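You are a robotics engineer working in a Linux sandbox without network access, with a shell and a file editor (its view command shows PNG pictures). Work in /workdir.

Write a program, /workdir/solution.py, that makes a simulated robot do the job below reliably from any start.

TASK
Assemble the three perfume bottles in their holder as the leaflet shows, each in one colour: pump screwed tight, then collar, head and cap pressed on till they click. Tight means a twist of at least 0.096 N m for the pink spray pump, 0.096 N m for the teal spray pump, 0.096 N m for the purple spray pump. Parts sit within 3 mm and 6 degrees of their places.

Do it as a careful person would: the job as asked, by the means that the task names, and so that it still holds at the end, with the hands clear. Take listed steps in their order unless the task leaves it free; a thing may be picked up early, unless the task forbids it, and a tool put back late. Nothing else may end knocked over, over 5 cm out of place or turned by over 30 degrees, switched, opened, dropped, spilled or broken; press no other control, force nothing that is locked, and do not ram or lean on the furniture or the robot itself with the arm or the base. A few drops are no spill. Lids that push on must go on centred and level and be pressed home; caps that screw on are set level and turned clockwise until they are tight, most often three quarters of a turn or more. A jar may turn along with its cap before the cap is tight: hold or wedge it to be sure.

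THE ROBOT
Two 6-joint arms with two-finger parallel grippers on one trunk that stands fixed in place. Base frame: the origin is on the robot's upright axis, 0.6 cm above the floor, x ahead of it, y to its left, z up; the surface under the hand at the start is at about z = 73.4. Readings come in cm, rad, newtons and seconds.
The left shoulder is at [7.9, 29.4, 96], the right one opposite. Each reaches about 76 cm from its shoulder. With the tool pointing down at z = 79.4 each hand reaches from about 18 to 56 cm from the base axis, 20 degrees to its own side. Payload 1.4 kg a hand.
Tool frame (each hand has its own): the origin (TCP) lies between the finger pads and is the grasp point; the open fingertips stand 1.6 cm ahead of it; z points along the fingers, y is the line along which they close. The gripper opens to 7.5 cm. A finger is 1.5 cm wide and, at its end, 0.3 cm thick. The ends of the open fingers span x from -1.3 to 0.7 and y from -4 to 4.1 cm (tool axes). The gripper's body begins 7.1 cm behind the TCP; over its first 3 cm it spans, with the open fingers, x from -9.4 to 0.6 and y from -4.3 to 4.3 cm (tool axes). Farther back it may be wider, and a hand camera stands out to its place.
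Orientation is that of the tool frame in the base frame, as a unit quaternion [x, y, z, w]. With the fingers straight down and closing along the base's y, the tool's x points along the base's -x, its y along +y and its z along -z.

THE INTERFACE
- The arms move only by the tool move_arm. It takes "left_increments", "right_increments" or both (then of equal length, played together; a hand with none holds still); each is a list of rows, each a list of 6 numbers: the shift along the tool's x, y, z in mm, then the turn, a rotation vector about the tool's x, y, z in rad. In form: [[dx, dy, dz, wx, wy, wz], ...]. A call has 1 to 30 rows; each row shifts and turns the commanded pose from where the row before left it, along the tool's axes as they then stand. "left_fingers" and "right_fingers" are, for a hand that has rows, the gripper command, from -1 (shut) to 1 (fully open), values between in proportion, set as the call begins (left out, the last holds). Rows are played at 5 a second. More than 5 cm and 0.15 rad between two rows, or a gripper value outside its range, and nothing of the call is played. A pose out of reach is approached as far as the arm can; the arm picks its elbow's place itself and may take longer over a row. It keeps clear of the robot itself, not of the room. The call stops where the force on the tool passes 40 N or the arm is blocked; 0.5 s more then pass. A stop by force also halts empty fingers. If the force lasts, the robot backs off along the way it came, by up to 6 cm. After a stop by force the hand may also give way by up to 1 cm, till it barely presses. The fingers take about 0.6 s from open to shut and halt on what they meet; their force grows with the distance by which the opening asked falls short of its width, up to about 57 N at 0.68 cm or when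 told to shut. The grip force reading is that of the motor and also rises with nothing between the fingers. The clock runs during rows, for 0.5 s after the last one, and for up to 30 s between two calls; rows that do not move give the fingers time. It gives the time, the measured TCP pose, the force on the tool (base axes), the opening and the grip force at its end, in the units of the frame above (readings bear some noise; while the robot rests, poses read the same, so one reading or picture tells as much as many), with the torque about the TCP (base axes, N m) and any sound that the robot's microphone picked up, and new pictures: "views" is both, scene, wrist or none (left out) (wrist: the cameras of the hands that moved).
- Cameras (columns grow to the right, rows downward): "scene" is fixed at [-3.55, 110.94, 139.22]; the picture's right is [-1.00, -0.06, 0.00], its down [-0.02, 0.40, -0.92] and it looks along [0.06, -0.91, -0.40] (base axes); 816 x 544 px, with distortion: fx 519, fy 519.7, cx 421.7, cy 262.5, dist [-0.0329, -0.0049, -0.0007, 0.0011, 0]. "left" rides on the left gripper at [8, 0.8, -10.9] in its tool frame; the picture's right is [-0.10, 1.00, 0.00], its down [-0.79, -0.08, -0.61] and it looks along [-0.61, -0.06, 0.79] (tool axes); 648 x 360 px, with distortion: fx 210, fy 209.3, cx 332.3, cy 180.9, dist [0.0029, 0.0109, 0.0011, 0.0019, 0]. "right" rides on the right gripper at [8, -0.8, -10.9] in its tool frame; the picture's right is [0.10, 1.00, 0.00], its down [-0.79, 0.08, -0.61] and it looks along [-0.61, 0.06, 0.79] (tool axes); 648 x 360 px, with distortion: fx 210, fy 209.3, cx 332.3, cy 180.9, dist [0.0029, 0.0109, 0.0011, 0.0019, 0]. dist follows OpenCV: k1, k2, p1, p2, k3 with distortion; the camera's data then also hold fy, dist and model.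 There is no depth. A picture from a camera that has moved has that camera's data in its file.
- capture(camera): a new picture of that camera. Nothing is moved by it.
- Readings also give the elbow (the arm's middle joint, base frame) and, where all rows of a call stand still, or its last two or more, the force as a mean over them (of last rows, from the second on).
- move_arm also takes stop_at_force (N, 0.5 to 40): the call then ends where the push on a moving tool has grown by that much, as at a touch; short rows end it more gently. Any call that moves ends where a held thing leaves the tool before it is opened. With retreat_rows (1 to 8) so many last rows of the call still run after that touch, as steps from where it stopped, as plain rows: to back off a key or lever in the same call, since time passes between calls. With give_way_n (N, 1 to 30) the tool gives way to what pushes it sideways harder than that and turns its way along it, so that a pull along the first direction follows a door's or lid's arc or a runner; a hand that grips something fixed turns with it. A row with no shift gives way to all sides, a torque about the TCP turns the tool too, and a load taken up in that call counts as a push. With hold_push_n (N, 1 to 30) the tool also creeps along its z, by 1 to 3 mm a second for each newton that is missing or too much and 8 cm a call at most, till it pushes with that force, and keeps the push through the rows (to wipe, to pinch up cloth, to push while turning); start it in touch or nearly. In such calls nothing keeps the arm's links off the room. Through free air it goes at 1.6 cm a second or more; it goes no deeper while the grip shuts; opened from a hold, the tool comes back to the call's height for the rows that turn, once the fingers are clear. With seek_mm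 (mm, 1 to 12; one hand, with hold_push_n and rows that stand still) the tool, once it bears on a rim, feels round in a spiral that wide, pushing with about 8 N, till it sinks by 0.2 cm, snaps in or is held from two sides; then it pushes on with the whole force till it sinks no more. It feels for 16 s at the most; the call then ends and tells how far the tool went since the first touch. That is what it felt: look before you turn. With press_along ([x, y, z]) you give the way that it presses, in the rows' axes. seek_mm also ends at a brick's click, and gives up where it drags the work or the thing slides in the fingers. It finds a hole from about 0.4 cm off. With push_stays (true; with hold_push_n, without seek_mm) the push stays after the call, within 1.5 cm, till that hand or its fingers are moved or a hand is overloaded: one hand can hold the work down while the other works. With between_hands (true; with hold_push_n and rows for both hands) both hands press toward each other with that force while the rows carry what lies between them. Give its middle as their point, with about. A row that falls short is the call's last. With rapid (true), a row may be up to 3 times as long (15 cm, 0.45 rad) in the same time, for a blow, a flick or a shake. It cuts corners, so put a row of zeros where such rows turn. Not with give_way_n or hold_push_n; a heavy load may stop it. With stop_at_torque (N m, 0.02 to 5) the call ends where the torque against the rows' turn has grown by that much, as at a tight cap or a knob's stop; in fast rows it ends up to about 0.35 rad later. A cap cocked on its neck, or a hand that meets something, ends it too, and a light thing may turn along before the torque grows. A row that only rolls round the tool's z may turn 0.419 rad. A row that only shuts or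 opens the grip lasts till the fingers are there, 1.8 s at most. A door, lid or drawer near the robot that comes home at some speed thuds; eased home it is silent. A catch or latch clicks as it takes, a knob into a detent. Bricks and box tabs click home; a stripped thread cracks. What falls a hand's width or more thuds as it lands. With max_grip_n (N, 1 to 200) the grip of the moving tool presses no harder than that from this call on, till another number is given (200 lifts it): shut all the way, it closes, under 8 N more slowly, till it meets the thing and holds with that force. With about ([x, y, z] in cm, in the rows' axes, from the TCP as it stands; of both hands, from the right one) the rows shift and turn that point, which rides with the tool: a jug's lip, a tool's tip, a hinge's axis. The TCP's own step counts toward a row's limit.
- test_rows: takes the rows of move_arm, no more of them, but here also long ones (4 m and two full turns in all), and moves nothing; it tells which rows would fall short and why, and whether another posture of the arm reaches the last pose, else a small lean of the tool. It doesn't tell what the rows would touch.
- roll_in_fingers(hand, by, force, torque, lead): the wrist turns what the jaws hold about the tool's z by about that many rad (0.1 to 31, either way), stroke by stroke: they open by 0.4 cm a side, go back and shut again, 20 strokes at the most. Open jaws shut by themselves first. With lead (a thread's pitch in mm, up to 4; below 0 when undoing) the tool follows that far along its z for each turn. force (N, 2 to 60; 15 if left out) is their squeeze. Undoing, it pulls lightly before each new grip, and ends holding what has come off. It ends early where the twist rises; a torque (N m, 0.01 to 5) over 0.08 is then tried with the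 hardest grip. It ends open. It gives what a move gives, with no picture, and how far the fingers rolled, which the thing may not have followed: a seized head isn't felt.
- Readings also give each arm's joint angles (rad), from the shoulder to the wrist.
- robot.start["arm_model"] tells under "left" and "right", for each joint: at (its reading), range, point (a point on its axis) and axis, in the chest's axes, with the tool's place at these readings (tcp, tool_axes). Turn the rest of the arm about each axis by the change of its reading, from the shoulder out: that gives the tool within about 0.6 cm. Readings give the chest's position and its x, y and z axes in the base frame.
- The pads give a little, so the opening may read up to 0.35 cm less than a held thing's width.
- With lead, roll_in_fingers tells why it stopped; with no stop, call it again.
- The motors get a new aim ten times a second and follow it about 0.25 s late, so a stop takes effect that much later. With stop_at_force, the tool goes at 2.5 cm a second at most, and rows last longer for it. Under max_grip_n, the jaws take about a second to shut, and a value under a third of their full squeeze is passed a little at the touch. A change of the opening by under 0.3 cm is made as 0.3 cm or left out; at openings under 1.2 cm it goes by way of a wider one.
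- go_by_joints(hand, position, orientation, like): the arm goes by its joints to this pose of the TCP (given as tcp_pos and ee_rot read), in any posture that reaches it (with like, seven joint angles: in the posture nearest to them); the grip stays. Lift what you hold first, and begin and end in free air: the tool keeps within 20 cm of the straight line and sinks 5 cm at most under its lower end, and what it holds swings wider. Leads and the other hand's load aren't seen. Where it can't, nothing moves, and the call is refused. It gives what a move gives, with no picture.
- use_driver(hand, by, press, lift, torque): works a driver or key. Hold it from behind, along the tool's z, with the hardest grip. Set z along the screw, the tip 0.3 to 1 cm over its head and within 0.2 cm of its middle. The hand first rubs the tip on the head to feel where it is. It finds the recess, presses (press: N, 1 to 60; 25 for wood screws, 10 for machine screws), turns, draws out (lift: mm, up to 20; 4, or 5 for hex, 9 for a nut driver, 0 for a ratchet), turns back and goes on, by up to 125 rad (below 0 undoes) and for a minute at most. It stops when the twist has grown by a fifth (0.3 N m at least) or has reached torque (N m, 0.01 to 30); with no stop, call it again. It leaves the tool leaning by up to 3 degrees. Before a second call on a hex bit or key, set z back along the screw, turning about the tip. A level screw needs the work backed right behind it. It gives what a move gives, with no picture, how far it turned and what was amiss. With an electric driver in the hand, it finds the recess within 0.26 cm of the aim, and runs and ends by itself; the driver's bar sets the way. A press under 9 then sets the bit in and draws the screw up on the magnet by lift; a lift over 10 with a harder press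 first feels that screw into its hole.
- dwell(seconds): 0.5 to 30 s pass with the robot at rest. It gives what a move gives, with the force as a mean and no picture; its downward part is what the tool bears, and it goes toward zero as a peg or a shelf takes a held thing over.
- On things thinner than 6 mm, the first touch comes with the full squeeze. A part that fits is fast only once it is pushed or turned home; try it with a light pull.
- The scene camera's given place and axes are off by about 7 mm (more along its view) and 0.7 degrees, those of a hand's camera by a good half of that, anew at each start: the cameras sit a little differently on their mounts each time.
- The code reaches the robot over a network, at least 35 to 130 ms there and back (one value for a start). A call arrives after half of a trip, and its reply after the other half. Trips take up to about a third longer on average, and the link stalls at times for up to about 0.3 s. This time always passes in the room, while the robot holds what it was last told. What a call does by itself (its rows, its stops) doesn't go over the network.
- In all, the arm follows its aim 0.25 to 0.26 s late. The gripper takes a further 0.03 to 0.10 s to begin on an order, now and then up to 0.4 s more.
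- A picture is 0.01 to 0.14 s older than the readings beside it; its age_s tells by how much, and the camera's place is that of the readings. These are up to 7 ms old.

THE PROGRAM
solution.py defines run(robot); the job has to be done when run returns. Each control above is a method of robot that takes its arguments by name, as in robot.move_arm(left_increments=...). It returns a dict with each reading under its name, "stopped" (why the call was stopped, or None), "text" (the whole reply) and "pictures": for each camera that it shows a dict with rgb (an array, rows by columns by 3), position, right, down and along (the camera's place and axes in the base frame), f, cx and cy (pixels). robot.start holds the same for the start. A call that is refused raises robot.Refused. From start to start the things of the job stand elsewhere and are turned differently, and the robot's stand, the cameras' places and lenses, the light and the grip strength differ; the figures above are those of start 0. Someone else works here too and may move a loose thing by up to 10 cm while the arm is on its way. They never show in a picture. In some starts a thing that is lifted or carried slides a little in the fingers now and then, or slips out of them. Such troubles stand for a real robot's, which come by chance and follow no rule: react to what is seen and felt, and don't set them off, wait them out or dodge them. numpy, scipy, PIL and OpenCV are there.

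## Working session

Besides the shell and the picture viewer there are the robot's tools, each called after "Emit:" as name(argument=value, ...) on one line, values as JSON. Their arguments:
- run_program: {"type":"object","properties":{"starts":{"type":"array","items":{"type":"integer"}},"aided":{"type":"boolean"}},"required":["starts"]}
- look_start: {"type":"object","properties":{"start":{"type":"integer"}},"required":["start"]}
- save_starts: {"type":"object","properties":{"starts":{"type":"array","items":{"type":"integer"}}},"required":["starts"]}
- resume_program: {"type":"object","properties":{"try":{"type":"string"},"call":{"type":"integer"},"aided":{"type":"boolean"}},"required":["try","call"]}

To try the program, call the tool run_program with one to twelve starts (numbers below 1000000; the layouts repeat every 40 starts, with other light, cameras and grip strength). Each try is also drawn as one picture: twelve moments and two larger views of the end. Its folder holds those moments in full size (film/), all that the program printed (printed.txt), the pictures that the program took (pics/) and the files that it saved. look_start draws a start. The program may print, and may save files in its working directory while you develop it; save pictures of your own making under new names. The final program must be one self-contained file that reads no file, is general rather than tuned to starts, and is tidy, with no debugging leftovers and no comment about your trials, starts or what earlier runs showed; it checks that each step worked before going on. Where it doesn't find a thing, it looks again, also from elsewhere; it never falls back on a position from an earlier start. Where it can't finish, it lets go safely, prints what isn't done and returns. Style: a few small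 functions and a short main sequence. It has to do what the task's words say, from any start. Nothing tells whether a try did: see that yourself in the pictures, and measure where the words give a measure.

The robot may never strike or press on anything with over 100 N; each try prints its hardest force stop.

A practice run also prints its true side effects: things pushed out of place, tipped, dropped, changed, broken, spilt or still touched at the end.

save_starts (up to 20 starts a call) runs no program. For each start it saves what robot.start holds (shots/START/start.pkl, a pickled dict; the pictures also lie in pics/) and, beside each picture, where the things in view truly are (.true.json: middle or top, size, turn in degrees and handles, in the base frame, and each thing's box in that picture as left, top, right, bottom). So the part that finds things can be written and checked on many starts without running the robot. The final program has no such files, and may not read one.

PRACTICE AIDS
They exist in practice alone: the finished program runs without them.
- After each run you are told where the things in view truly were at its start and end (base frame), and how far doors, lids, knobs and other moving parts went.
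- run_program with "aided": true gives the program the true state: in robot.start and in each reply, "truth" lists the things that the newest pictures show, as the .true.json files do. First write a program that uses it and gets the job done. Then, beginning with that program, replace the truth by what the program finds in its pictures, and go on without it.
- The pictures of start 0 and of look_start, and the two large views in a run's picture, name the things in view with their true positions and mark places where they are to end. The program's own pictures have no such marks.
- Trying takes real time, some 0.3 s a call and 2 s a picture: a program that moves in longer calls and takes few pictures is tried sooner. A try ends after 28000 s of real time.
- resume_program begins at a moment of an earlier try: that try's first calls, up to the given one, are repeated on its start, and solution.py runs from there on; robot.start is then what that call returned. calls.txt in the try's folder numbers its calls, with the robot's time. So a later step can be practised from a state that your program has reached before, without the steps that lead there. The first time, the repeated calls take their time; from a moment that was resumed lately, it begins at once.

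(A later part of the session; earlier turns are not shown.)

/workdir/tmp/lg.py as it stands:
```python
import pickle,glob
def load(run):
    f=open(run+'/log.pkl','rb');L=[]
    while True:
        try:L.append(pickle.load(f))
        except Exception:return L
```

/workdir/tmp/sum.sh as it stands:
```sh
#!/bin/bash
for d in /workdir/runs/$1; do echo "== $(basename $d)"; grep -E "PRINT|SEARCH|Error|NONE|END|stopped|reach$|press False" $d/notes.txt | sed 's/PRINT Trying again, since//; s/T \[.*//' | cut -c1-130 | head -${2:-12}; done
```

Emit:
run_program(starts=[21,22,23,24,25,26,27,28], aided=true)

```text
start 21: the program ran to its end; ended at 1335 s after 1181 calls; force stops 0; side effects: none; picture: runs/029_start21/film.png
truly, at the start (base frame, cm): pink perfume bottle middle [60.7, 12.6, 76.2], turned 12.0 degrees; teal perfume bottle middle [49.9, 31.8, 76.2], turned -46.0 degrees; purple perfume bottle middle [34.0, 28.4, 76.2], turned -34.0 degrees; pink spray pump middle [61.0, -3.6, 74.1], turned 49.0 degrees; pink bottle collar middle [61.4, -19.6, 73.9], turned -28.0 degrees; pink spray head middle [37.3, 0.9, 73.7], turned -174.0 degrees; pink bottle cap middle [27.9, 34.6, 74.9], turned 156.0 degrees; teal spray pump middle [34.6, 20.5, 74.1], turned 118.0 degrees; teal bottle collar middle [44.1, 6.6, 73.9], turned -71.0 degrees; teal spray head middle [60.2, 19.5, 73.7], turned -161.0 degrees; teal bottle cap middle [52.9, 39.9, 74.9], turned 75.0 degrees; purple spray pump middle [33.2, -8.0, 74.1], turned 105.0 degrees; purple bottle collar middle [44.8, -15.8, 73.9], turned -142.0 degrees; purple spray head middle [46.9, 39.6, 73.7], turned 43.0 degrees; purple bottle cap middle [34.1, 11.7, 74.9], turned -14.0 degrees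; pink gift box lid flap middle [40.3, 52.6, 73.2], turned to 0.0 degrees (shut 90.0, open 0.0)
truly, at the end (base frame, cm): pink perfume bottle middle [47.9, 17.4, 76.8], turned -84.0 degrees; teal perfume bottle middle [49.0, 8.9, 76.8], turned -84.0 degrees; purple perfume bottle middle [30.5, -3.8, 76.2], turned -103.0 degrees; pink spray pump middle [47.9, 17.4, 77.9], turned -108.0 degrees; pink bottle collar middle [61.4, -19.6, 73.9], turned -28.0 degrees; pink spray head middle [37.3, 0.9, 73.7], turned -174.0 degrees; pink bottle cap middle [27.9, 34.6, 74.9], turned 156.0 degrees; teal spray pump middle [49.0, 8.9, 77.9], turned -151.0 degrees; teal bottle collar middle [44.1, 6.6, 73.9], turned -71.0 degrees; teal spray head middle [60.2, 19.5, 73.7], turned -161.0 degrees; teal bottle cap middle [52.9, 39.9, 74.9], turned 75.0 degrees; purple spray pump middle [30.5, -3.8, 77.9], turned 172.0 degrees; purple bottle collar middle [44.8, -15.8, 73.9], turned -142.0 degrees; purple spray head middle [46.9, 39.6, 73.7], turned 43.0 degrees; purple bottle cap middle [34.1, 11.7, 74.9], turned -14.0 degrees; pink blusher middle [51.0, -57.4, 73.5], turned -83.0 degrees
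truly, parts that move: pink gift box lid flap turns from 90 (shut) to 0 (open) degrees: 0 at the start, 0 to 0 on the way, 0 at the end; pink gift box right lid wing turns from 90 (shut) to 0 (open) degrees: 0 at the start, 0 to 0 on the way, 0 at the end; pink gift box left lid wing turns from 90 (shut) to 0 (open) degrees: 0 at the start, 0 to 0 on the way, 0 at the end

start 22: the program ran to its end; ended at 1886 s after 1410 calls; force stops 0; side effects: none; picture: runs/029_start22/film.png
truly, at the start (base frame, cm): pink perfume bottle middle [27.1, 33.9, 76.8], turned -50.0 degrees; teal perfume bottle middle [35.4, -9.0, 76.8], turned -112.0 degrees; purple perfume bottle middle [58.6, 34.3, 76.8], turned -74.0 degrees; pink spray pump middle [54.9, -15.9, 74.7], turned 88.0 degrees; pink bottle collar middle [23.2, -5.8, 74.5], turned -58.0 degrees; pink spray head middle [36.3, 1.7, 74.3], turned -117.0 degrees; pink bottle cap middle [51.8, 11.3, 75.5], turned 71.0 degrees; teal spray pump middle [37.1, -23.0, 74.7], turned -108.0 degrees; teal bottle collar middle [51.8, -4.4, 74.5], turned -179.0 degrees; teal spray head middle [23.3, 6.6, 74.3], turned 175.0 degrees; teal bottle cap middle [50.5, 20.1, 75.5], turned -98.0 degrees; purple spray pump middle [34.8, 9.0, 74.7], turned -106.0 degrees; purple bottle collar middle [25.3, -21.6, 74.5], turned 42.0 degrees; purple spray head middle [49.7, -14.2, 74.3], turned 52.0 degrees; purple bottle cap middle [28.9, 9.7, 75.5], turned -56.0 degrees; pink gift box lid flap middle [42.3, 45.9, 73.8], turned to 0.0 degrees (shut 90.0, open 0.0)
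truly, at the end (base frame, cm): pink perfume bottle middle [43.1, 9.8, 77.4], turned -95.0 degrees; teal perfume bottle middle [42.5, 1.3, 77.4], turned -94.0 degrees; purple perfume bottle middle [42.1, -7.1, 77.4], turned -95.0 degrees; pink bottle collar middle [43.1, 9.8, 80.3], turned -14.0 degrees; pink bottle cap middle [43.1, 9.8, 81.6], turned 68.0 degrees; teal bottle collar middle [42.5, 1.3, 80.3], turned -163.0 degrees; teal bottle cap middle [42.5, 1.3, 81.6], turned -128.0 degrees; purple spray pump middle [42.1, -7.1, 78.6], turned 137.0 degrees; purple bottle collar middle [42.1, -7.1, 80.3], turned 9.0 degrees; purple spray head middle [42.1, -7.1, 82.0], turned 66.0 degrees; purple bottle cap middle [42.1, -7.1, 81.6], turned -84.0 degrees; pink gift box right lid wing middle [33.0, 54.6, 73.8], turned to 0.0 degrees (shut 90.0, open 0.0); pink gift box lid flap middle [42.3, 45.9, 73.8], turned to 0.0 degrees (shut 90.0, open 0.0); pink gift box lid middle [42.8, 54.3, 73.8], turned to -0.0 degrees (shut 90.0, open 0.0); pink gift box right back ear middle [32.5, 64.0, 73.8], turned to 0.0 degrees (shut 90.0, open 0.0); pink blusher middle [32.1, -64.1, 74.1], turned -93.0 degrees
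truly, parts that move: pink gift box lid flap turns from 90 (shut) to 0 (open) degrees: 0 at the start, 0 to 0 on the way, 0 at the end; pink gift box right lid wing turns from 90 (shut) to 0 (open) degrees: 0 at the start, 0 to 0 on the way, 0 at the end; pink gift box lid turns from 90 (shut) to 0 (open) degrees: -0 at the start, -0 to -0 on the way, -0 at the end; pink gift box left lid wing turns from 90 (shut) to 0 (open) degrees: 0 at the start, 0 to 0 on the way, 0 at the end; pink gift box right back ear turns from 90 (shut) to 0 (open) degrees: 0 at the start, 0 to 0 on the way, 0 at the end; pink gift box back wall turns from 90 (shut) to 0 (open) degrees: -0 at the start, -0 to -0 on the way, -0 at the end

start 23: the program ran to its end; ended at 787 s after 662 calls; force stops 1, the hardest at 40 N; side effects: none; picture: runs/029_start23/film.png
truly, at the start (base frame, cm): pink perfume bottle middle [44.3, 4.6, 77.7], turned -63.0 degrees; teal perfume bottle middle [57.8, 14.4, 77.7], turned 117.0 degrees; purple perfume bottle middle [39.4, -5.9, 77.7], turned -54.0 degrees; pink spray pump middle [47.5, -8.0, 76.5], turned -123.0 degrees; pink bottle collar middle [28.7, -17.1, 75.5], turned 42.0 degrees; pink spray head middle [51.0, 28.6, 75.3], turned 177.0 degrees; pink bottle cap middle [36.0, 12.4, 76.4], turned 105.0 degrees; teal spray pump middle [48.2, -1.2, 75.6], turned 172.0 degrees; teal bottle collar middle [60.9, -1.9, 75.5], turned -20.0 degrees; teal spray head middle [43.5, 11.4, 75.3], turned -71.0 degrees; teal bottle cap middle [65.6, 30.2, 76.4], turned -2.0 degrees; purple spray pump middle [46.3, -28.7, 75.7], turned 64.0 degrees; purple bottle collar middle [58.3, -14.0, 75.5], turned -102.0 degrees;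 purple spray head middle [42.5, -14.9, 75.3], turned 89.0 degrees; purple bottle cap middle [46.3, 35.9, 76.4], turned -112.0 degrees
truly, at the end (base frame, cm): pink perfume bottle middle [55.2, 5.8, 78.3], turned -102.0 degrees; teal perfume bottle middle [53.3, -2.5, 78.3], turned 78.0 degrees; purple perfume bottle middle [51.5, -10.8, 78.3], turned -102.0 degrees; pink spray pump middle [35.9, -8.4, 75.6], turned -50.0 degrees; pink bottle collar middle [28.7, -17.1, 75.5], turned 42.0 degrees; pink spray head middle [51.0, 28.6, 75.3], turned 177.0 degrees; pink bottle cap middle [36.0, 12.4, 76.4], turned 105.0 degrees; teal spray pump middle [34.0, 0.5, 75.6], turned 128.0 degrees; teal bottle collar middle [49.3, 13.0, 75.5], turned -5.0 degrees; teal spray head middle [43.5, 11.4, 75.3], turned -71.0 degrees; teal bottle cap middle [65.6, 30.2, 76.4], turned -2.0 degrees; purple spray pump middle [46.3, -28.7, 75.7], turned 64.0 degrees; purple bottle collar middle [58.3, -14.0, 75.5], turned -102.0 degrees; purple spray head middle [42.5, -14.9, 75.3], turned 89.0 degrees; purple bottle cap middle [46.3, 35.9, 76.4], turned -112.0 degrees; pink blusher middle [32.8, -65.6, 75.0], turned -102.0 degrees
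truly, parts that move: pink gift box lid flap turns from 90 (shut) to 0 (open) degrees: 0 at the start, 0 to 0 on the way, 0 at the end; pink gift box right lid wing turns from 90 (shut) to 0 (open) degrees: 0 at the start, 0 to 0 on the way, 0 at the end; pink gift box right back ear turns from 90 (shut) to 0 (open) degrees: 0 at the start, 0 to 0 on the way, 0 at the end

start 24: the program ran to its end; ended at 2551 s after 2032 calls; force stops 0; side effects: none; picture: runs/029_start24/film.png
truly, at the start (base frame, cm): pink perfume bottle middle [42.6, 17.9, 76.7], turned 119.0 degrees; teal perfume bottle middle [48.9, 37.8, 76.7], turned -146.0 degrees; purple perfume bottle middle [44.7, 25.3, 76.7], turned -57.0 degrees; pink spray pump middle [58.5, 16.2, 74.6], turned -69.0 degrees; pink bottle collar middle [32.5, -9.1, 74.4], turned -18.0 degrees; pink spray head middle [39.4, -8.5, 74.2], turned -125.0 degrees; pink bottle cap middle [30.8, 13.4, 75.4], turned -72.0 degrees; teal spray pump middle [58.0, 9.0, 74.7], turned 75.0 degrees; teal bottle collar middle [53.5, -20.8, 74.4], turned -122.0 degrees; teal spray head middle [41.7, 12.4, 74.2], turned -175.0 degrees; teal bottle cap middle [55.2, 18.3, 75.4], turned -136.0 degrees; purple spray pump middle [36.6, -2.8, 74.7], turned 17.0 degrees; purple bottle collar middle [27.2, -15.4, 74.4], turned -36.0 degrees; purple spray head middle [38.1, -25.7, 74.2], turned 39.0 degrees; purple bottle cap middle [38.8, 31.4, 75.4], turned 60.0 degrees; pink gift box lid flap middle [47.3, 47.1, 73.7], turned to 0.0 degrees (shut 90.0, open 0.0)
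truly, at the end (base frame, cm): pink perfume bottle middle [47.1, 11.1, 77.3], turned 84.0 degrees; teal perfume bottle middle [46.4, 2.5, 77.3], turned 85.0 degrees; purple perfume bottle middle [45.6, -5.9, 77.3], turned -96.0 degrees; pink bottle cap middle [47.1, 11.1, 81.5], turned -63.0 degrees; teal bottle cap middle [46.4, 2.5, 81.5], turned -154.0 degrees; purple bottle collar middle [45.6, -5.9, 80.3], turned -77.0 degrees; purple bottle cap middle [45.6, -5.9, 81.5], turned 21.0 degrees; pink gift box right lid wing middle [38.3, 56.1, 73.7], turned to 0.0 degrees (shut 90.0, open 0.0); pink gift box lid flap middle [47.3, 47.1, 73.7], turned to 0.0 degrees (shut 90.0, open 0.0); pink blusher middle [34.0, -62.6, 74.0], turned -95.0 degrees; pink gift box lid middle [48.0, 55.5, 73.7], turned to -0.0 degrees (shut 90.0, open 0.0); brown bronzer middle [42.0, -63.3, 74.0], turned -95.0 degrees; pink gift box right back ear middle [37.9, 65.5, 73.7], turned to 0.0 degrees (shut 90.0, open 0.0); pink gift box back wall middle [48.8, 64.4, 73.7], turned to -0.0 degrees (shut 90.0, open 0.0); pink gift box left lid wing middle [57.7, 54.3, 73.7], turned to 0.0 degrees (shut 90.0, open 0.0); pink gift box right side middle [38.7, 74.7, 73.7], turned to -0.0 degrees (shut 90.0, open 0.0)
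truly, parts that move: pink gift box lid flap turns from 90 (shut) to 0 (open) degrees: 0 at the start, 0 to 0 on the way, 0 at the end; pink gift box right lid wing turns from 90 (shut) to 0 (open) degrees: 0 at the start, 0 to 0 on the way, 0 at the end; pink gift box lid turns from 90 (shut) to 0 (open) degrees: -0 at the start, -0 to -0 on the way, -0 at the end; pink gift box right back ear turns from 90 (shut) to 0 (open) degrees: 0 at the start, 0 to 0 on the way, 0 at the end; pink gift box left lid wing turns from 90 (shut) to 0 (open) degrees: 0 at the start, 0 to 0 on the way, 0 at the end; pink gift box back wall turns from 90 (shut) to 0 (open) degrees: -0 at the start, -0 to -0 on the way, -0 at the end; pink gift box right side turns from 90 (shut) to 0 (open) degrees: -0 at the start, -0 to -0 on the way, -0 at the end

start 25: the program ran to its end; ended at 1934 s after 1484 calls; force stops 0; side effects: none; picture: runs/029_start25/film.png
truly, at the start (base frame, cm): pink perfume bottle middle [19.1, 26.3, 76.6], turned -90.0 degrees; teal perfume bottle middle [25.6, 8.1, 76.6], turned 164.0 degrees; purple perfume bottle middle [20.8, -0.2, 76.6], turned 72.0 degrees; pink spray pump middle [40.8, 15.5, 76.7], turned -36.0 degrees; pink bottle collar middle [34.5, -12.9, 74.4], turned -121.0 degrees; pink spray head middle [33.1, 27.6, 74.2], turned -52.0 degrees; pink bottle cap middle [27.1, 39.3, 75.3], turned -77.0 degrees; teal spray pump middle [45.7, 18.4, 74.6], turned -165.0 degrees; teal bottle collar middle [46.5, 6.2, 74.4], turned -104.0 degrees; teal spray head middle [38.9, 34.2, 74.2], turned -63.0 degrees; teal bottle cap middle [40.4, 28.1, 75.3], turned 105.0 degrees; purple spray pump middle [27.3, 18.2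, 74.6], turned -71.0 degrees; purple bottle collar middle [51.5, -10.6, 74.4], turned 34.0 degrees; purple spray head middle [32.2, 16.3, 74.2], turned -102.0 degrees; purple bottle cap middle [24.0, 45.2, 75.3], turned -152.0 degrees; pink gift box lid flap middle [24.3, 55.7, 73.7], turned to 0.0 degrees (shut 90.0, open 0.0)
truly, at the end (base frame, cm): pink perfume bottle middle [35.6, 21.5, 77.2], turned -76.0 degrees; teal perfume bottle middle [37.6, 13.3, 77.2], turned 102.0 degrees; purple perfume bottle middle [39.5, 5.0, 77.2], turned 103.0 degrees; pink bottle cap middle [35.6, 21.5, 81.4], turned -131.0 degrees; teal bottle collar middle [37.6, 13.3, 80.2], turned -100.0 degrees; teal bottle cap middle [37.6, 13.3, 81.4], turned 79.0 degrees; purple bottle collar middle [39.5, 5.0, 80.2], turned 63.0 degrees; purple bottle cap middle [39.5, 5.0, 81.4], turned -179.0 degrees; pink gift box lid flap middle [24.3, 55.7, 73.7], turned to 0.0 degrees (shut 90.0, open 0.0); pink blusher middle [46.6, -52.4, 73.9], turned -77.0 degrees; pink gift box lid middle [22.3, 63.9, 73.7], turned to -0.0 degrees (shut 90.0, open 0.0); pink gift box left lid wing middle [31.9, 65.9, 73.7], turned to 0.0 degrees (shut 90.0, open 0.0); pink gift box right lid wing middle [12.9, 61.4, 73.7], turned to 0.0 degrees (shut 90.0, open 0.0); brown bronzer middle [54.4, -50.6, 73.9], turned -77.0 degrees; perfume bottles leaflet middle [62.0, 32.6, 86.8], turned -67.0 degrees; pink gift box back wall middle [20.3, 72.6, 73.7], turned to -0.0 degrees (shut 90.0, open 0.0)
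truly, parts that move: pink gift box lid flap turns from 90 (shut) to 0 (open) degrees: 0 at the start, 0 to 0 on the way, 0 at the end; pink gift box lid turns from 90 (shut) to 0 (open) degrees: -0 at the start, -0 to -0 on the way, -0 at the end; pink gift box left lid wing turns from 90 (shut) to 0 (open) degrees: 0 at the start, 0 to 0 on the way, 0 at the end; pink gift box right lid wing turns from 90 (shut) to 0 (open) degrees: 0 at the start, 0 to 0 on the way, 0 at the end; pink gift box back wall turns from 90 (shut) to 0 (open) degrees: -0 at the start, -0 to -0 on the way, -0 at the end

start 26: the program ran to its end; ended at 2065 s after 1649 calls; force stops 0; side effects: none; picture: runs/029_start26/film.png
truly, at the start (base frame, cm): pink perfume bottle middle [33.9, 22.9, 76.7], turned -84.0 degrees; teal perfume bottle middle [48.8, 26.5, 76.7], turned 126.0 degrees; purple perfume bottle middle [32.2, 4.9, 76.7], turned -77.0 degrees; pink spray pump middle [21.4, -9.5, 74.6], turned -90.0 degrees; pink bottle collar middle [28.7, -15.4, 74.4], turned -32.0 degrees; pink spray head middle [28.8, 17.8, 74.2], turned -93.0 degrees; pink bottle cap middle [42.6, 16.2, 75.4], turned -175.0 degrees; teal spray pump middle [34.3, 14.8, 74.6], turned 12.0 degrees; teal bottle collar middle [50.0, -34.7, 74.4], turned -21.0 degrees; teal spray head middle [28.6, -32.3, 74.2], turned 158.0 degrees; teal bottle cap middle [46.3, -2.0, 75.4], turned -63.0 degrees; purple spray pump middle [29.5, -4.2, 74.6], turned 23.0 degrees; purple bottle collar middle [28.8, -27.6, 74.4], turned 53.0 degrees; purple spray head middle [44.7, -17.7, 74.2], turned -110.0 degrees; purple bottle cap middle [31.5, 29.7, 75.4], turned -96.0 degrees; perfume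 bottles leaflet middle [63.1, -9.1, 86.9], turned -95.0 degrees
truly, at the end (base frame, cm): pink perfume bottle middle [41.0, 5.7, 77.3], turned -99.0 degrees; teal perfume bottle middle [39.5, -2.7, 77.3], turned 80.0 degrees; purple perfume bottle middle [38.0, -11.1, 77.3], turned -101.0 degrees; pink bottle cap middle [41.0, 5.7, 81.5], turned 168.0 degrees; teal bottle collar middle [39.5, -2.7, 80.2], turned 54.0 degrees; teal bottle cap middle [39.5, -2.7, 81.5], turned -42.0 degrees; purple bottle collar middle [38.0, -11.1, 80.2], turned 78.0 degrees; purple bottle cap middle [38.0, -11.1, 81.5], turned -113.0 degrees; pink gift box right lid wing middle [36.0, 51.3, 73.7], turned to 0.0 degrees (shut 90.0, open 0.0); pink gift box lid flap middle [44.2, 41.6, 73.7], turned to 0.0 degrees (shut 90.0, open 0.0); pink gift box lid middle [45.7, 49.9, 73.7], turned to -0.0 degrees (shut 90.0, open 0.0); pink gift box right back ear middle [36.5, 60.7, 73.7], turned to 0.0 degrees (shut 90.0, open 0.0); pink blusher middle [21.7, -66.6, 74.0], turned -100.0 degrees; pink gift box back wall middle [47.2, 58.6, 73.7], turned to -0.0 degrees (shut 90.0, open 0.0); brown bronzer middle [29.6, -68.0, 74.0], turned -100.0 degrees; pink gift box left lid wing middle [55.2, 47.9, 73.7], turned to 0.0 degrees (shut 90.0, open 0.0)
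truly, parts that move: pink gift box right lid wing turns from 90 (shut) to 0 (open) degrees: 0 at the start, 0 to 0 on the way, 0 at the end; pink gift box lid flap turns from 90 (shut) to 0 (open) degrees: 0 at the start, 0 to 0 on the way, 0 at the end; pink gift box lid turns from 90 (shut) to 0 (open) degrees: -0 at the start, -0 to -0 on the way, -0 at the end; pink gift box left lid wing turns from 90 (shut) to 0 (open) degrees: 0 at the start, 0 to 0 on the way, 0 at the end; pink gift box right back ear turns from 90 (shut) to 0 (open) degrees: 0 at the start, 0 to 0 on the way, 0 at the end; pink gift box back wall turns from 90 (shut) to 0 (open) degrees: -0 at the start, -0 to -0 on the way, -0 at the end

start 27: the program ran to its end; ended at 2281 s after 1795 calls; force stops 0; side effects: none; picture: runs/029_start27/film.png
truly, at the start (base frame, cm): pink perfume bottle middle [59.5, -13.9, 76.9], turned -157.0 degrees; teal perfume bottle middle [58.0, 15.5, 76.9], turned 36.0 degrees; purple perfume bottle middle [38.2, 3.2, 76.9], turned -118.0 degrees; pink spray pump middle [51.9, -4.0, 76.0], turned -56.0 degrees; pink bottle collar middle [34.9, -12.0, 74.7], turned -72.0 degrees; pink spray head middle [42.0, -18.5, 74.5], turned -125.0 degrees; pink bottle cap middle [37.6, 31.4, 75.6], turned 86.0 degrees; teal spray pump middle [59.2, -1.9, 74.9], turned 81.0 degrees; teal bottle collar middle [45.7, -31.1, 74.7], turned -41.0 degrees; teal spray head middle [31.3, -17.9, 74.5], turned 41.0 degrees; teal bottle cap middle [66.8, 27.1, 75.6], turned 179.0 degrees; purple spray pump middle [47.8, -15.8, 76.0], turned 23.0 degrees; purple bottle collar middle [35.5, -29.1, 74.7], turned 117.0 degrees; purple spray head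 middle [35.5, -4.9, 74.5], turned -56.0 degrees; purple bottle cap middle [59.8, 6.3, 75.6], turned 160.0 degrees; pink gift box right lid wing middle [44.0, 48.1, 74.0], turned to 0.0 degrees (shut 90.0, open 0.0)
truly, at the end (base frame, cm): pink perfume bottle middle [51.4, 2.8, 77.5], turned -97.0 degrees; teal perfume bottle middle [50.4, -5.7, 77.5], turned 82.0 degrees; purple perfume bottle middle [49.4, -14.1, 77.5], turned -97.0 degrees; pink bottle collar middle [51.4, 2.8, 80.5], turned -53.0 degrees; pink bottle cap middle [51.4, 2.8, 81.8], turned 56.0 degrees; teal bottle collar middle [50.4, -5.7, 80.5], turned -13.0 degrees; teal bottle cap middle [50.4, -5.7, 81.8], turned 150.0 degrees; purple bottle collar middle [49.4, -14.1, 80.5], turned 62.0 degrees; purple bottle cap middle [49.4, -14.1, 81.8], turned 167.0 degrees; pink gift box right lid wing middle [44.0, 48.1, 74.0], turned to 0.0 degrees (shut 90.0, open 0.0); pink gift box right back ear middle [44.0, 57.5, 74.0], turned to 0.0 degrees (shut 90.0, open 0.0); pink gift box lid flap middle [52.7, 38.8, 74.0], turned to 0.0 degrees (shut 90.0, open 0.0); pink gift box lid middle [53.7, 47.2, 74.0], turned to -0.0 degrees (shut 90.0, open 0.0); pink blusher middle [36.1, -70.4, 74.2], turned -97.0 degrees; pink gift box right side middle [45.1, 66.7, 74.0], turned to -0.0 degrees (shut 90.0, open 0.0); pink gift box back wall middle [54.8, 56.0, 74.0], turned to -0.0 degrees (shut 90.0, open 0.0)
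truly, parts that move: pink gift box right lid wing turns from 90 (shut) to 0 (open) degrees: 0 at the start, 0 to 0 on the way, 0 at the end; pink gift box lid flap turns from 90 (shut) to 0 (open) degrees: 0 at the start, 0 to 0 on the way, 0 at the end; pink gift box right back ear turns from 90 (shut) to 0 (open) degrees: 0 at the start, 0 to 0 on the way, 0 at the end; pink gift box lid turns from 90 (shut) to 0 (open) degrees: -0 at the start, -0 to -0 on the way, -0 at the end; pink gift box left lid wing turns from 90 (shut) to 0 (open) degrees: 0 at the start, 0 to 0 on the way, 0 at the end; pink gift box right side turns from 90 (shut) to 0 (open) degrees: -0 at the start, -0 to -0 on the way, -0 at the end; pink gift box back wall turns from 90 (shut) to 0 (open) degrees: -0 at the start, -0 to -0 on the way, -0 at the end

start 28: the program ran to its end; ended at 2229 s after 1820 calls; force stops 0; side effects: none; picture: runs/029_start28/film.png
truly, at the start (base frame, cm): pink perfume bottle middle [35.7, 27.8, 76.4], turned 104.0 degrees; teal perfume bottle middle [60.4, -2.5, 76.4], turned 6.0 degrees; purple perfume bottle middle [52.3, 14.7, 76.4], turned -9.0 degrees; pink spray pump middle [44.1, -10.7, 74.3], turned 48.0 degrees; pink bottle collar middle [67.3, -5.0, 74.1], turned -103.0 degrees; pink spray head middle [33.7, -13.4, 73.9], turned -81.0 degrees; pink bottle cap middle [45.7, 3.5, 75.1], turned 164.0 degrees; teal spray pump middle [39.1, -24.0, 74.2], turned -105.0 degrees; teal bottle collar middle [42.9, -30.7, 74.1], turned -5.0 degrees; teal spray head middle [58.1, 17.4, 73.9], turned 79.0 degrees; teal bottle cap middle [32.2, 1.9, 75.1], turned -165.0 degrees; purple spray pump middle [69.6, -25.4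, 74.3], turned 150.0 degrees; purple bottle collar middle [63.9, -14.7, 74.1], turned 70.0 degrees; purple spray head middle [63.6, 9.7, 73.9], turned -83.0 degrees; purple bottle cap middle [36.6, 19.2, 75.1], turned -50.0 degrees; pink gift box lid flap middle [39.9, 41.4, 73.4], turned to 0.0 degrees (shut 90.0, open 0.0)
truly, at the end (base frame, cm): pink perfume bottle middle [50.7, 7.1, 77.0], turned 103.0 degrees; teal perfume bottle middle [52.5, -1.3, 77.0], turned 103.0 degrees; purple perfume bottle middle [54.4, -9.5, 77.0], turned -78.0 degrees; pink bottle collar middle [50.7, 7.1, 79.9], turned -70.0 degrees; pink bottle cap middle [50.7, 7.1, 81.2], turned 124.0 degrees; teal spray pump middle [52.5, -1.3, 78.2], turned -101.0 degrees; teal bottle collar middle [52.5, -1.3, 79.9], turned 26.0 degrees; teal spray head middle [52.5, -1.3, 81.6], turned 68.0 degrees; teal bottle cap middle [52.5, -1.3, 81.2], turned 172.0 degrees; purple spray pump middle [54.4, -9.5, 78.1], turned 154.0 degrees; purple bottle collar middle [54.4, -9.5, 79.9], turned 72.0 degrees; purple spray head middle [54.4, -9.5, 81.5], turned -102.0 degrees; purple bottle cap middle [54.4, -9.5, 81.2], turned -86.0 degrees; pink gift box right lid wing middle [28.6, 47.2, 73.4], turned to 0.0 degrees (shut 90.0, open 0.0); pink gift box lid flap middle [39.9, 41.4, 73.4], turned to 0.0 degrees (shut 90.0, open 0.0); pink gift box lid middle [38.1, 49.7, 73.4], turned to -0.0 degrees (shut 90.0, open 0.0)
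truly, parts that move: pink gift box lid flap turns from 90 (shut) to 0 (open) degrees: 0 at the start, 0 to 0 on the way, 0 at the end; pink gift box right lid wing turns from 90 (shut) to 0 (open) degrees: 0 at the start, 0 to 0 on the way, 0 at the end; pink gift box lid turns from 90 (shut) to 0 (open) degrees: -0 at the start, -0 to -0 on the way, -0 at the end
```

```bash
cd /workdir; tmp/sum.sh '029_*' 16
```

```text
== 029_start21
[266]   press False 5 4.16 
[1157]  the purple pump doesn't go home.
KeyError: ('purple', 'bottle')
[1181] END cpu 68
== 029_start22
[165]  the purple bottle isn't where it was.
[165] SEARCH purple bottle
[1410] PRINT All three bottles are assembled.
[1410] END cpu 95
== 029_start23
[162]  the pink bottle can't be set down as it is held.
[615]   ! {'stopped': 'stopped in row 2 (left hand): the force on the tool passed its limit at 40 N (the readings are from after t
[615]  the left arm was stopped: stopped in row 2 (left hand): the force on the tool passed its limit at 40 N (the readings are fr
KeyError: ('pink', 'bottle')
[662] END cpu 68
== 029_start24
[97]  the pink bottle isn't where it was.
[97] SEARCH pink bottle
[182]   ! {'stopped': 'stopped in row 1 (left hand): the held thing left the tool; the commanded pose is now the measured one', 's
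[182]  the left arm was stopped: stopped in row 1 (left hand): the held thing left the tool; the commanded pose is now the measure
[184] SEARCH teal bottle
[681] SEARCH pink pump
[2032] PRINT All three bottles are assembled.
[2032] END cpu 141
== 029_start25
[332]  the pink pump has shifted in the jaws.
[1484] PRINT All three bottles are assembled.
[1484] END cpu 106
== 029_start26
[161]   press False 5 4.17 
[1374]   press False 21 3.2 
[1649] PRINT All three bottles are assembled.
[1649] END cpu 108
== 029_start27
[55]  the right jaws shut to 0.0 cm on something 0.3 cm wide.
[78]  the left jaws shut to 0.0 cm on something 0.3 cm wide.
[96]  the left jaws shut to 0.0 cm on something 0.3 cm wide.
[103]  the pink pump isn't where it was.
[150] SEARCH pink pump
[212]  the pink pump isn't where it was.
[217]  the teal bottle isn't where it was.
[217] SEARCH teal bottle
[221] SEARCH pink pump
[302]  the right jaws shut to 0.0 cm on something 0.3 cm wide.
[319]  the left jaws shut to 0.0 cm on something 0.3 cm wide.
[334]  the right jaws shut to 0.0 cm on something 0.3 cm wide.
[520]  the pink pump isn't where it was.
[520] SEARCH pink pump
[1401]   press False 21 1.27 
[1434]   press False 21 1.27 
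== 029_start28
[90]   plan pink collar NONE
[1311]  the purple collar isn't where it was.
[1313] SEARCH purple collar
[1558]   press False 21 1.3 
[1820] PRINT All three bottles are assembled.
[1820] END cpu 113
```

```bash
cd /workdir && cat runs/029_start21/notes.txt | cut -c1-170 | awk 'NR<75'; tail -20 runs/029_start21/notes.txt | cut -c1-170
```

```text
[42]   plan pink pump 3.3 right [28.96  4.12  1.1 ] lean 24 rel 114 w 0.3
[57]   picked 0.18 27.3 [-0.02  0.   -0.2   0.    0.   -0.  ]
[79]   lower 0.2 0.1 -1.9 T [-31.2  -9.3] top 2.2 yaw -5.0 tilt 89 btilt 0
[86] ADVANCE pink bottle [60.29 12.3   3.12] up 1.00 cpu 36
[86]   plan pink bottle 6.2 left seat lean 30 rel 30 w 3.36
[102]   picked 3.38 26.3 [-0.19 -0.01 -0.04 -0.    0.01 -0.  ]
[139]   lower -0.2 -0.5 0.6 T [47.9, 17.4, 76.8] tilt 1
[146] ADVANCE teal bottle [49.44 31.53  3.12] up 1.00 cpu 38
[146]   plan teal bottle 6.8 left seat lean 12 rel 12 w 4.16
[167]   picked 4.18 25.9 [-0.05 -0.   -0.04  0.   -0.01  0.  ]
[200]   lower 0.2 -0.7 -0.1 T [49.0, 8.9, 76.8] tilt 2
[207] ADVANCE purple bottle [33.51 28.19  3.14] up 1.00 cpu 40
[207]   plan purple bottle 6.4 left seat lean 24 rel 24 w 4.16
[223]   picked 4.18 26.1 [-0.14 -0.   -0.14  0.   -0.   -0.  ]
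[227]   low {'purple bottle': (0.4, 0)}
[263]   lower 0.7 -0.7 3.3 T [50.4, 0.5, 77.0] tilt 7
[266]   press False 5 4.16 T [50.4, 0.5, 77.0] tilt 7
[272] ADVANCE pink pump [29.15  4.66  1.05] up 0.00 cpu 42
[272]   plan pink pump 5.4 left seat lean 42 rel -48 w 2.06
[287]   picked 1.98 22.3 [-0.19  0.01  0.24 -0.   -0.    0.  ]
[308]   lower -0.6 0.2 36.7 T [0.  0.1] top 12.0 yaw -107.0 tilt 4 btilt 0
[337]   lower 1.3 0.7 -2.0 T [0. 0.] top 8.2 yaw -107.0 tilt 0 btilt 0
[344] ADVANCE pink pump [47.58 17.14  6.99] up 1.00 cpu 45
[344]   strokes left 16 12
[452]   stroke True 19.4 [ 0.   -0.01  5.29] T [0. 0.] top 7.6 yaw -108.0 tilt 0 btilt 0
[459] ADVANCE teal pump [32.46 19.85  1.06] up -0.01 cpu 48
[459]   plan teal pump 4.9 left seat lean 25 rel -66 w 2.06
[475]   picked 2.02 25.9 [ 0.06 -0.02 -0.07 -0.    0.   -0.  ]
[504]   lower -0.1 0.2 37.9 T [0.  0.1] top 12.0 yaw -147.0 tilt 1 btilt 0
[530]   lower 0.6 -1.6 1.4 T [ 0.1 -0.1] top 8.5 yaw -147.0 tilt 2 btilt 0
[537] ADVANCE teal pump [48.56  8.59  7.1 ] up 1.00 cpu 51
[537]   strokes left 14 18
[642]   stroke True 19.2 [-0.    0.    5.28] T [0. 0.] top 7.6 yaw -151.0 tilt 0 btilt 0
[649] ADVANCE purple pump [32.32 -6.64  1.07] up -0.02 cpu 55
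[649]   plan purple pump 5.7 right seat lean -24 rel 66 w 2.06
[666]   picked 2.02 24.9 [ 0.06  0.01  0.04  0.   -0.01 -0.  ]
[690]   lower 1.3 1.3 39.9 T [0.5 0.2] top 12.4 yaw -165.0 tilt 1 btilt 7
[722]   lower 1.6 0.3 -1.2 T [0.2 0.1] top 8.5 yaw -168.0 tilt 6 btilt 6
[729] ADVANCE purple pump [49.68  0.21  7.13] up 1.00 cpu 57
[729]   plan purple pump 6.7 left seat lean 24 rel 24 w 2.06
[754]   low {'purple pump': (0.41, 0)}
[754]   picked 2.0 25.0 [-0.14 -0.    0.   -0.   -0.   -0.  ]
[756]   low {'purple pump': (0.34, 0)}
[758]   low {'purple pump': (0.34, 0)}
[761]   low {'purple pump': (0.38, 0)}
[778]   lower 0.1 -0.1 37.3 T [0.  0.1] top 8.4 yaw 141.0 tilt 2 btilt 2
[781]   low {'purple pump': (0.38, 0)}
[801]   lower -0.1 -0.5 14.0 T [-0.1  0.1] top 8.4 yaw 141.0 tilt 2 btilt 2
[805]   low {'purple pump': (0.38, 0)}
[816]   lower -0.7 0.0 13.9 T [0. 0.] top 8.3 yaw 141.0 tilt 1 btilt 1
[822]   low {'purple pump': (0.43, 0)}
[845]   lower 0.1 -0.3 14.0 T [0. 0.] top 8.2 yaw 141.0 tilt 1 btilt 1
[850]   low {'purple pump': (0.39, 0)}
[876]   lower 0.7 -0.4 13.9 T [-0.1  0. ] top 8.3 yaw 141.0 tilt 1 btilt 1
[881]   low {'purple pump': (0.39, 0)}
[903]   lower -0.2 -0.3 13.6 T [0. 0.] top 8.2 yaw 141.0 tilt 1 btilt 1
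[908]   low {'purple pump': (0.39, 0)}
[924]   lower 0.3 -0.4 13.9 T [0. 0.] top 8.2 yaw 141.0 tilt 1 btilt 1
[956]   lower 0.4 0.3 13.5 T [-0.1  0. ] top 8.2 yaw 141.0 tilt 1 btilt 1
[960]   low {'purple pump': (0.39, 0)}
[985]   lower 0.0 -0.5 13.6 T [0.  0.1] top 8.2 yaw 141.0 tilt 0 btilt 0
[1015]   lower 0.1 -0.4 14.2 T [0. 0.] top 8.2 yaw 141.0 tilt 1 btilt 1
[1025]   low {'purple pump': (0.39, 0)}
[1047]   lower 0.7 -0.5 13.9 T [0. 0.] top 8.2 yaw 141.0 tilt 1 btilt 0
[1056]   low {'purple pump': (0.35, 0)}
[1079]   lower -0.1 -0.0 13.3 T [0. 0.] top 8.2 yaw 141.0 tilt 0 btilt 0
[1083]   low {'purple pump': (0.39, 0)}
[1098]   lower 0.7 -0.1 13.6 T [0. 0.] top 8.2 yaw 141.0 tilt 0 btilt 0
[1108]   low {'purple pump': (0.41, 0)}
[1122]   lower -0.3 0.3 13.2 T [0. 0.] top 8.2 yaw 141.0 tilt 0 btilt 0
[1132]   low {'purple pump': (0.39, 0)}
[1156]   lower 0.2 -0.2 13.9 T [0. 0.] top 8.2 yaw 141.0 tilt 0 btilt 0
[1157] PRINT Trying again, since the purple pump doesn't go home.
[1159]   low {'purple pump': (0.39, 0)}
        ~~~~^^^^^
  File "solution.py", line 1876, in run
    assemble(world)
    ~~~~~~~~^^^^^^^
  File "solution.py", line 1857, in assemble
    attempt(world, step, advance)
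    ~~~~~~~^^^^^^^^^^^^^^^^^^^^^^
  File "solution.py", line 1832, in attempt
    work(world, world.things[step])
    ~~~~^^^^^^^^^^^^^^^^^^^^^^^^^^^
  File "solution.py", line 1935, in g
    r=f(*a,**k)
  File "solution.py", line 1764, in advance
    place = seat(world, thing)
  File "solution.py", line 1413, in seat
    return pose(apply(world.things[thing.colour, "bottle"].frame, SEATS[thing.kind][0] * Z))
                      ~~~~~~~~~~~~^^^^^^^^^^^^^^^^^^^^^^^^
KeyError: ('purple', 'bottle')

[1181] END cpu 68
```

```bash
cd /workdir && cat runs/029_start23/notes.txt | cut -c1-170
```

```text
[42]   found teal bottle 0.49 [57.39 15.47  3.1 ] 1.0
[42]   found purple bottle 0.46 [38.22 -4.91  3.1 ] 1.0
[42]   found pink collar 0.43 [ 27.11 -16.01   0.83] 1.0
[42]   found teal collar 0.47 [59.03 -0.6   0.82] 1.0
[42]   found purple head 0.5 [ 41.56 -14.04   0.65] 1.0
[42]   plan teal pump 3.2 right [32.3   0.61  1.15] lean 18 rel -72 w 0.3
[59]   picked 0.17 27.7 [ 0.03  0.03 -0.09  0.    0.    0.  ]
[89]   lower 0.2 0.1 -2.1 T [-23.8 -13.9] top 2.4 yaw 129.0 tilt 89 btilt 0
[96]   plan teal collar 6.3 left [47.15 13.99  0.08] lean 36 rel 36 w 2.8
[112]   picked 2.55 20.7 [ 0.08 -0.01  0.03  0.    0.    0.  ]
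[140]   lower -0.2 -0.2 0.7 T [-8.6 -1.4] top 1.7 yaw -6.0 tilt 0 btilt 0
[147] ADVANCE pink bottle [43.09  5.57  3.13] up 1.00 cpu 47
[147]   plan pink bottle 6.5 left seat lean 24 rel 24 w 4.16
[162]   picked 4.17 22.0 [-0.32  0.   -0.08 -0.   -0.14 -0.  ]
[162] PRINT Trying again, since the pink bottle can't be set down as it is held.
[184]   lower 0.1 -0.2 1.0 T [40.5, 4.2, 77.9] tilt 7
[191] ADVANCE pink bottle [39.32  5.44  3.03] up 1.00 cpu 50
[191]   plan pink bottle 5.5 right seat lean 48 rel 48 w 3.36
[209]   picked 3.39 21.2 [-0.48  0.03  0.18  0.    0.    0.01]
[236]   lower 0.2 0.6 14.7 T [55.2, 5.6, 79.7] tilt 1
[279]   lower 0.2 1.8 0.4 T [55.2, 5.8, 78.4] tilt 1
[286] ADVANCE teal bottle [56.52 15.65  3.12] up 1.00 cpu 53
[286]   plan teal bottle 6.3 left seat lean 30 rel 30 w 4.16
[302]   picked 4.17 21.0 [-0.07 -0.01 -0.04 -0.   -0.   -0.01]
[351]   lower 1.1 0.4 1.0 T [53.4, -2.5, 78.4] tilt 1
[358] ADVANCE purple bottle [38.44 -5.01  3.11] up 1.00 cpu 55
[358]   plan purple bottle 6.7 right seat lean 18 rel 18 w 4.16
[380]   picked 4.17 21.7 [-0.01  0.02 -0.05  0.   -0.01  0.  ]
[422]   lower -0.4 -0.9 0.3 T [51.6, -10.9, 78.4] tilt 2
[429] ADVANCE pink pump [45.63 -5.76  1.23] up -0.39 cpu 58
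[429]   plan pink pump 6.2 right [34.69 -8.04  1.27] lean -11 rel 102 w 2.06
[446]   picked 2.02 21.1 [ 0.05  0.03  0.05 -0.   -0.    0.01]
[469]   lower 0.0 0.3 -2.1 T [-20.2 -15.3] top 1.9 yaw 134.0 tilt 90 btilt 0
[476] ADVANCE pink pump [35.3  -7.53  1.02] up 0.00 cpu 64
[476]   plan pink pump 5.7 left seat lean -30 rel 60 w 2.06
[492]   picked 2.02 20.7 [-0.08 -0.    0.1  -0.   -0.01 -0.01]
[513]   lower 0.3 -0.6 39.6 T [1. 0.] top 12.6 yaw 31.0 tilt 1 btilt 0
[523]   low {'teal bottle': (0.04, np.int64(3))}
[545]   lower 0.9 -0.9 23.7 T [ 1.4 -0.2] top 12.0 yaw 31.0 tilt 3 btilt 0
[555]   low {'teal bottle': (0.04, np.int64(4)), 'purple bottle': (0.0, np.int64(3))}
[580]   lower 1.6 -0.8 18.4 T [ 1.7 -0.1] top 11.9 yaw 31.0 tilt 1 btilt 4
[588]   low {'pink bottle': (0.0, np.int64(3)), 'teal bottle': (0.0, np.int64(5)), 'purple bottle': (0.04, np.int64(4))}
[614]   lower 0.7 -1.1 17.3 T [1.7 0. ] top 12.0 yaw 32.0 tilt 6 btilt 4
[615]   ! {'stopped': 'stopped in row 2 (left hand): the force on the tool passed its limit at 40 N (the readings are from after the stop); the commanded pose is now the 
[615] PRINT Trying again, since the left arm was stopped: stopped in row 2 (left hand): the force on the tool passed its limit at 40 N (the readings are from after the st
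[617]   low {'pink bottle': (0.05, np.int64(4)), 'teal bottle': (0.06, np.int64(6))}
[655]   lower 0.3 -0.4 -2.7 T [-19.  -14.3] top 2.3 yaw -55.0 tilt 78 btilt 0
[662] ADVANCE pink pump [33.73 -8.74  1.  ] up 0.02 cpu 68
[662] Traceback (most recent call last):
  File "solution.py", line 1954, in run
    try:_run(REC)
        ~~~~^^^^^
  File "solution.py", line 1876, in run
    assemble(world)
    ~~~~~~~~^^^^^^^
  File "solution.py", line 1857, in assemble
    attempt(world, step, advance)
    ~~~~~~~^^^^^^^^^^^^^^^^^^^^^^
  File "solution.py", line 1832, in attempt
    work(world, world.things[step])
    ~~~~^^^^^^^^^^^^^^^^^^^^^^^^^^^
  File "solution.py", line 1935, in g
    r=f(*a,**k)
  File "solution.py", line 1764, in advance
    place = seat(world, thing)
  File "solution.py", line 1413, in seat
    return pose(apply(world.things[thing.colour, "bottle"].frame, SEATS[thing.kind][0] * Z))
                      ~~~~~~~~~~~~^^^^^^^^^^^^^^^^^^^^^^^^
KeyError: ('pink', 'bottle')

[662] END cpu 68
```

```bash
cd /workdir/tmp && python3 show.py 029_start23 f 428 478 491 494 496 500 516 523 555
```

```text
(no output)
```

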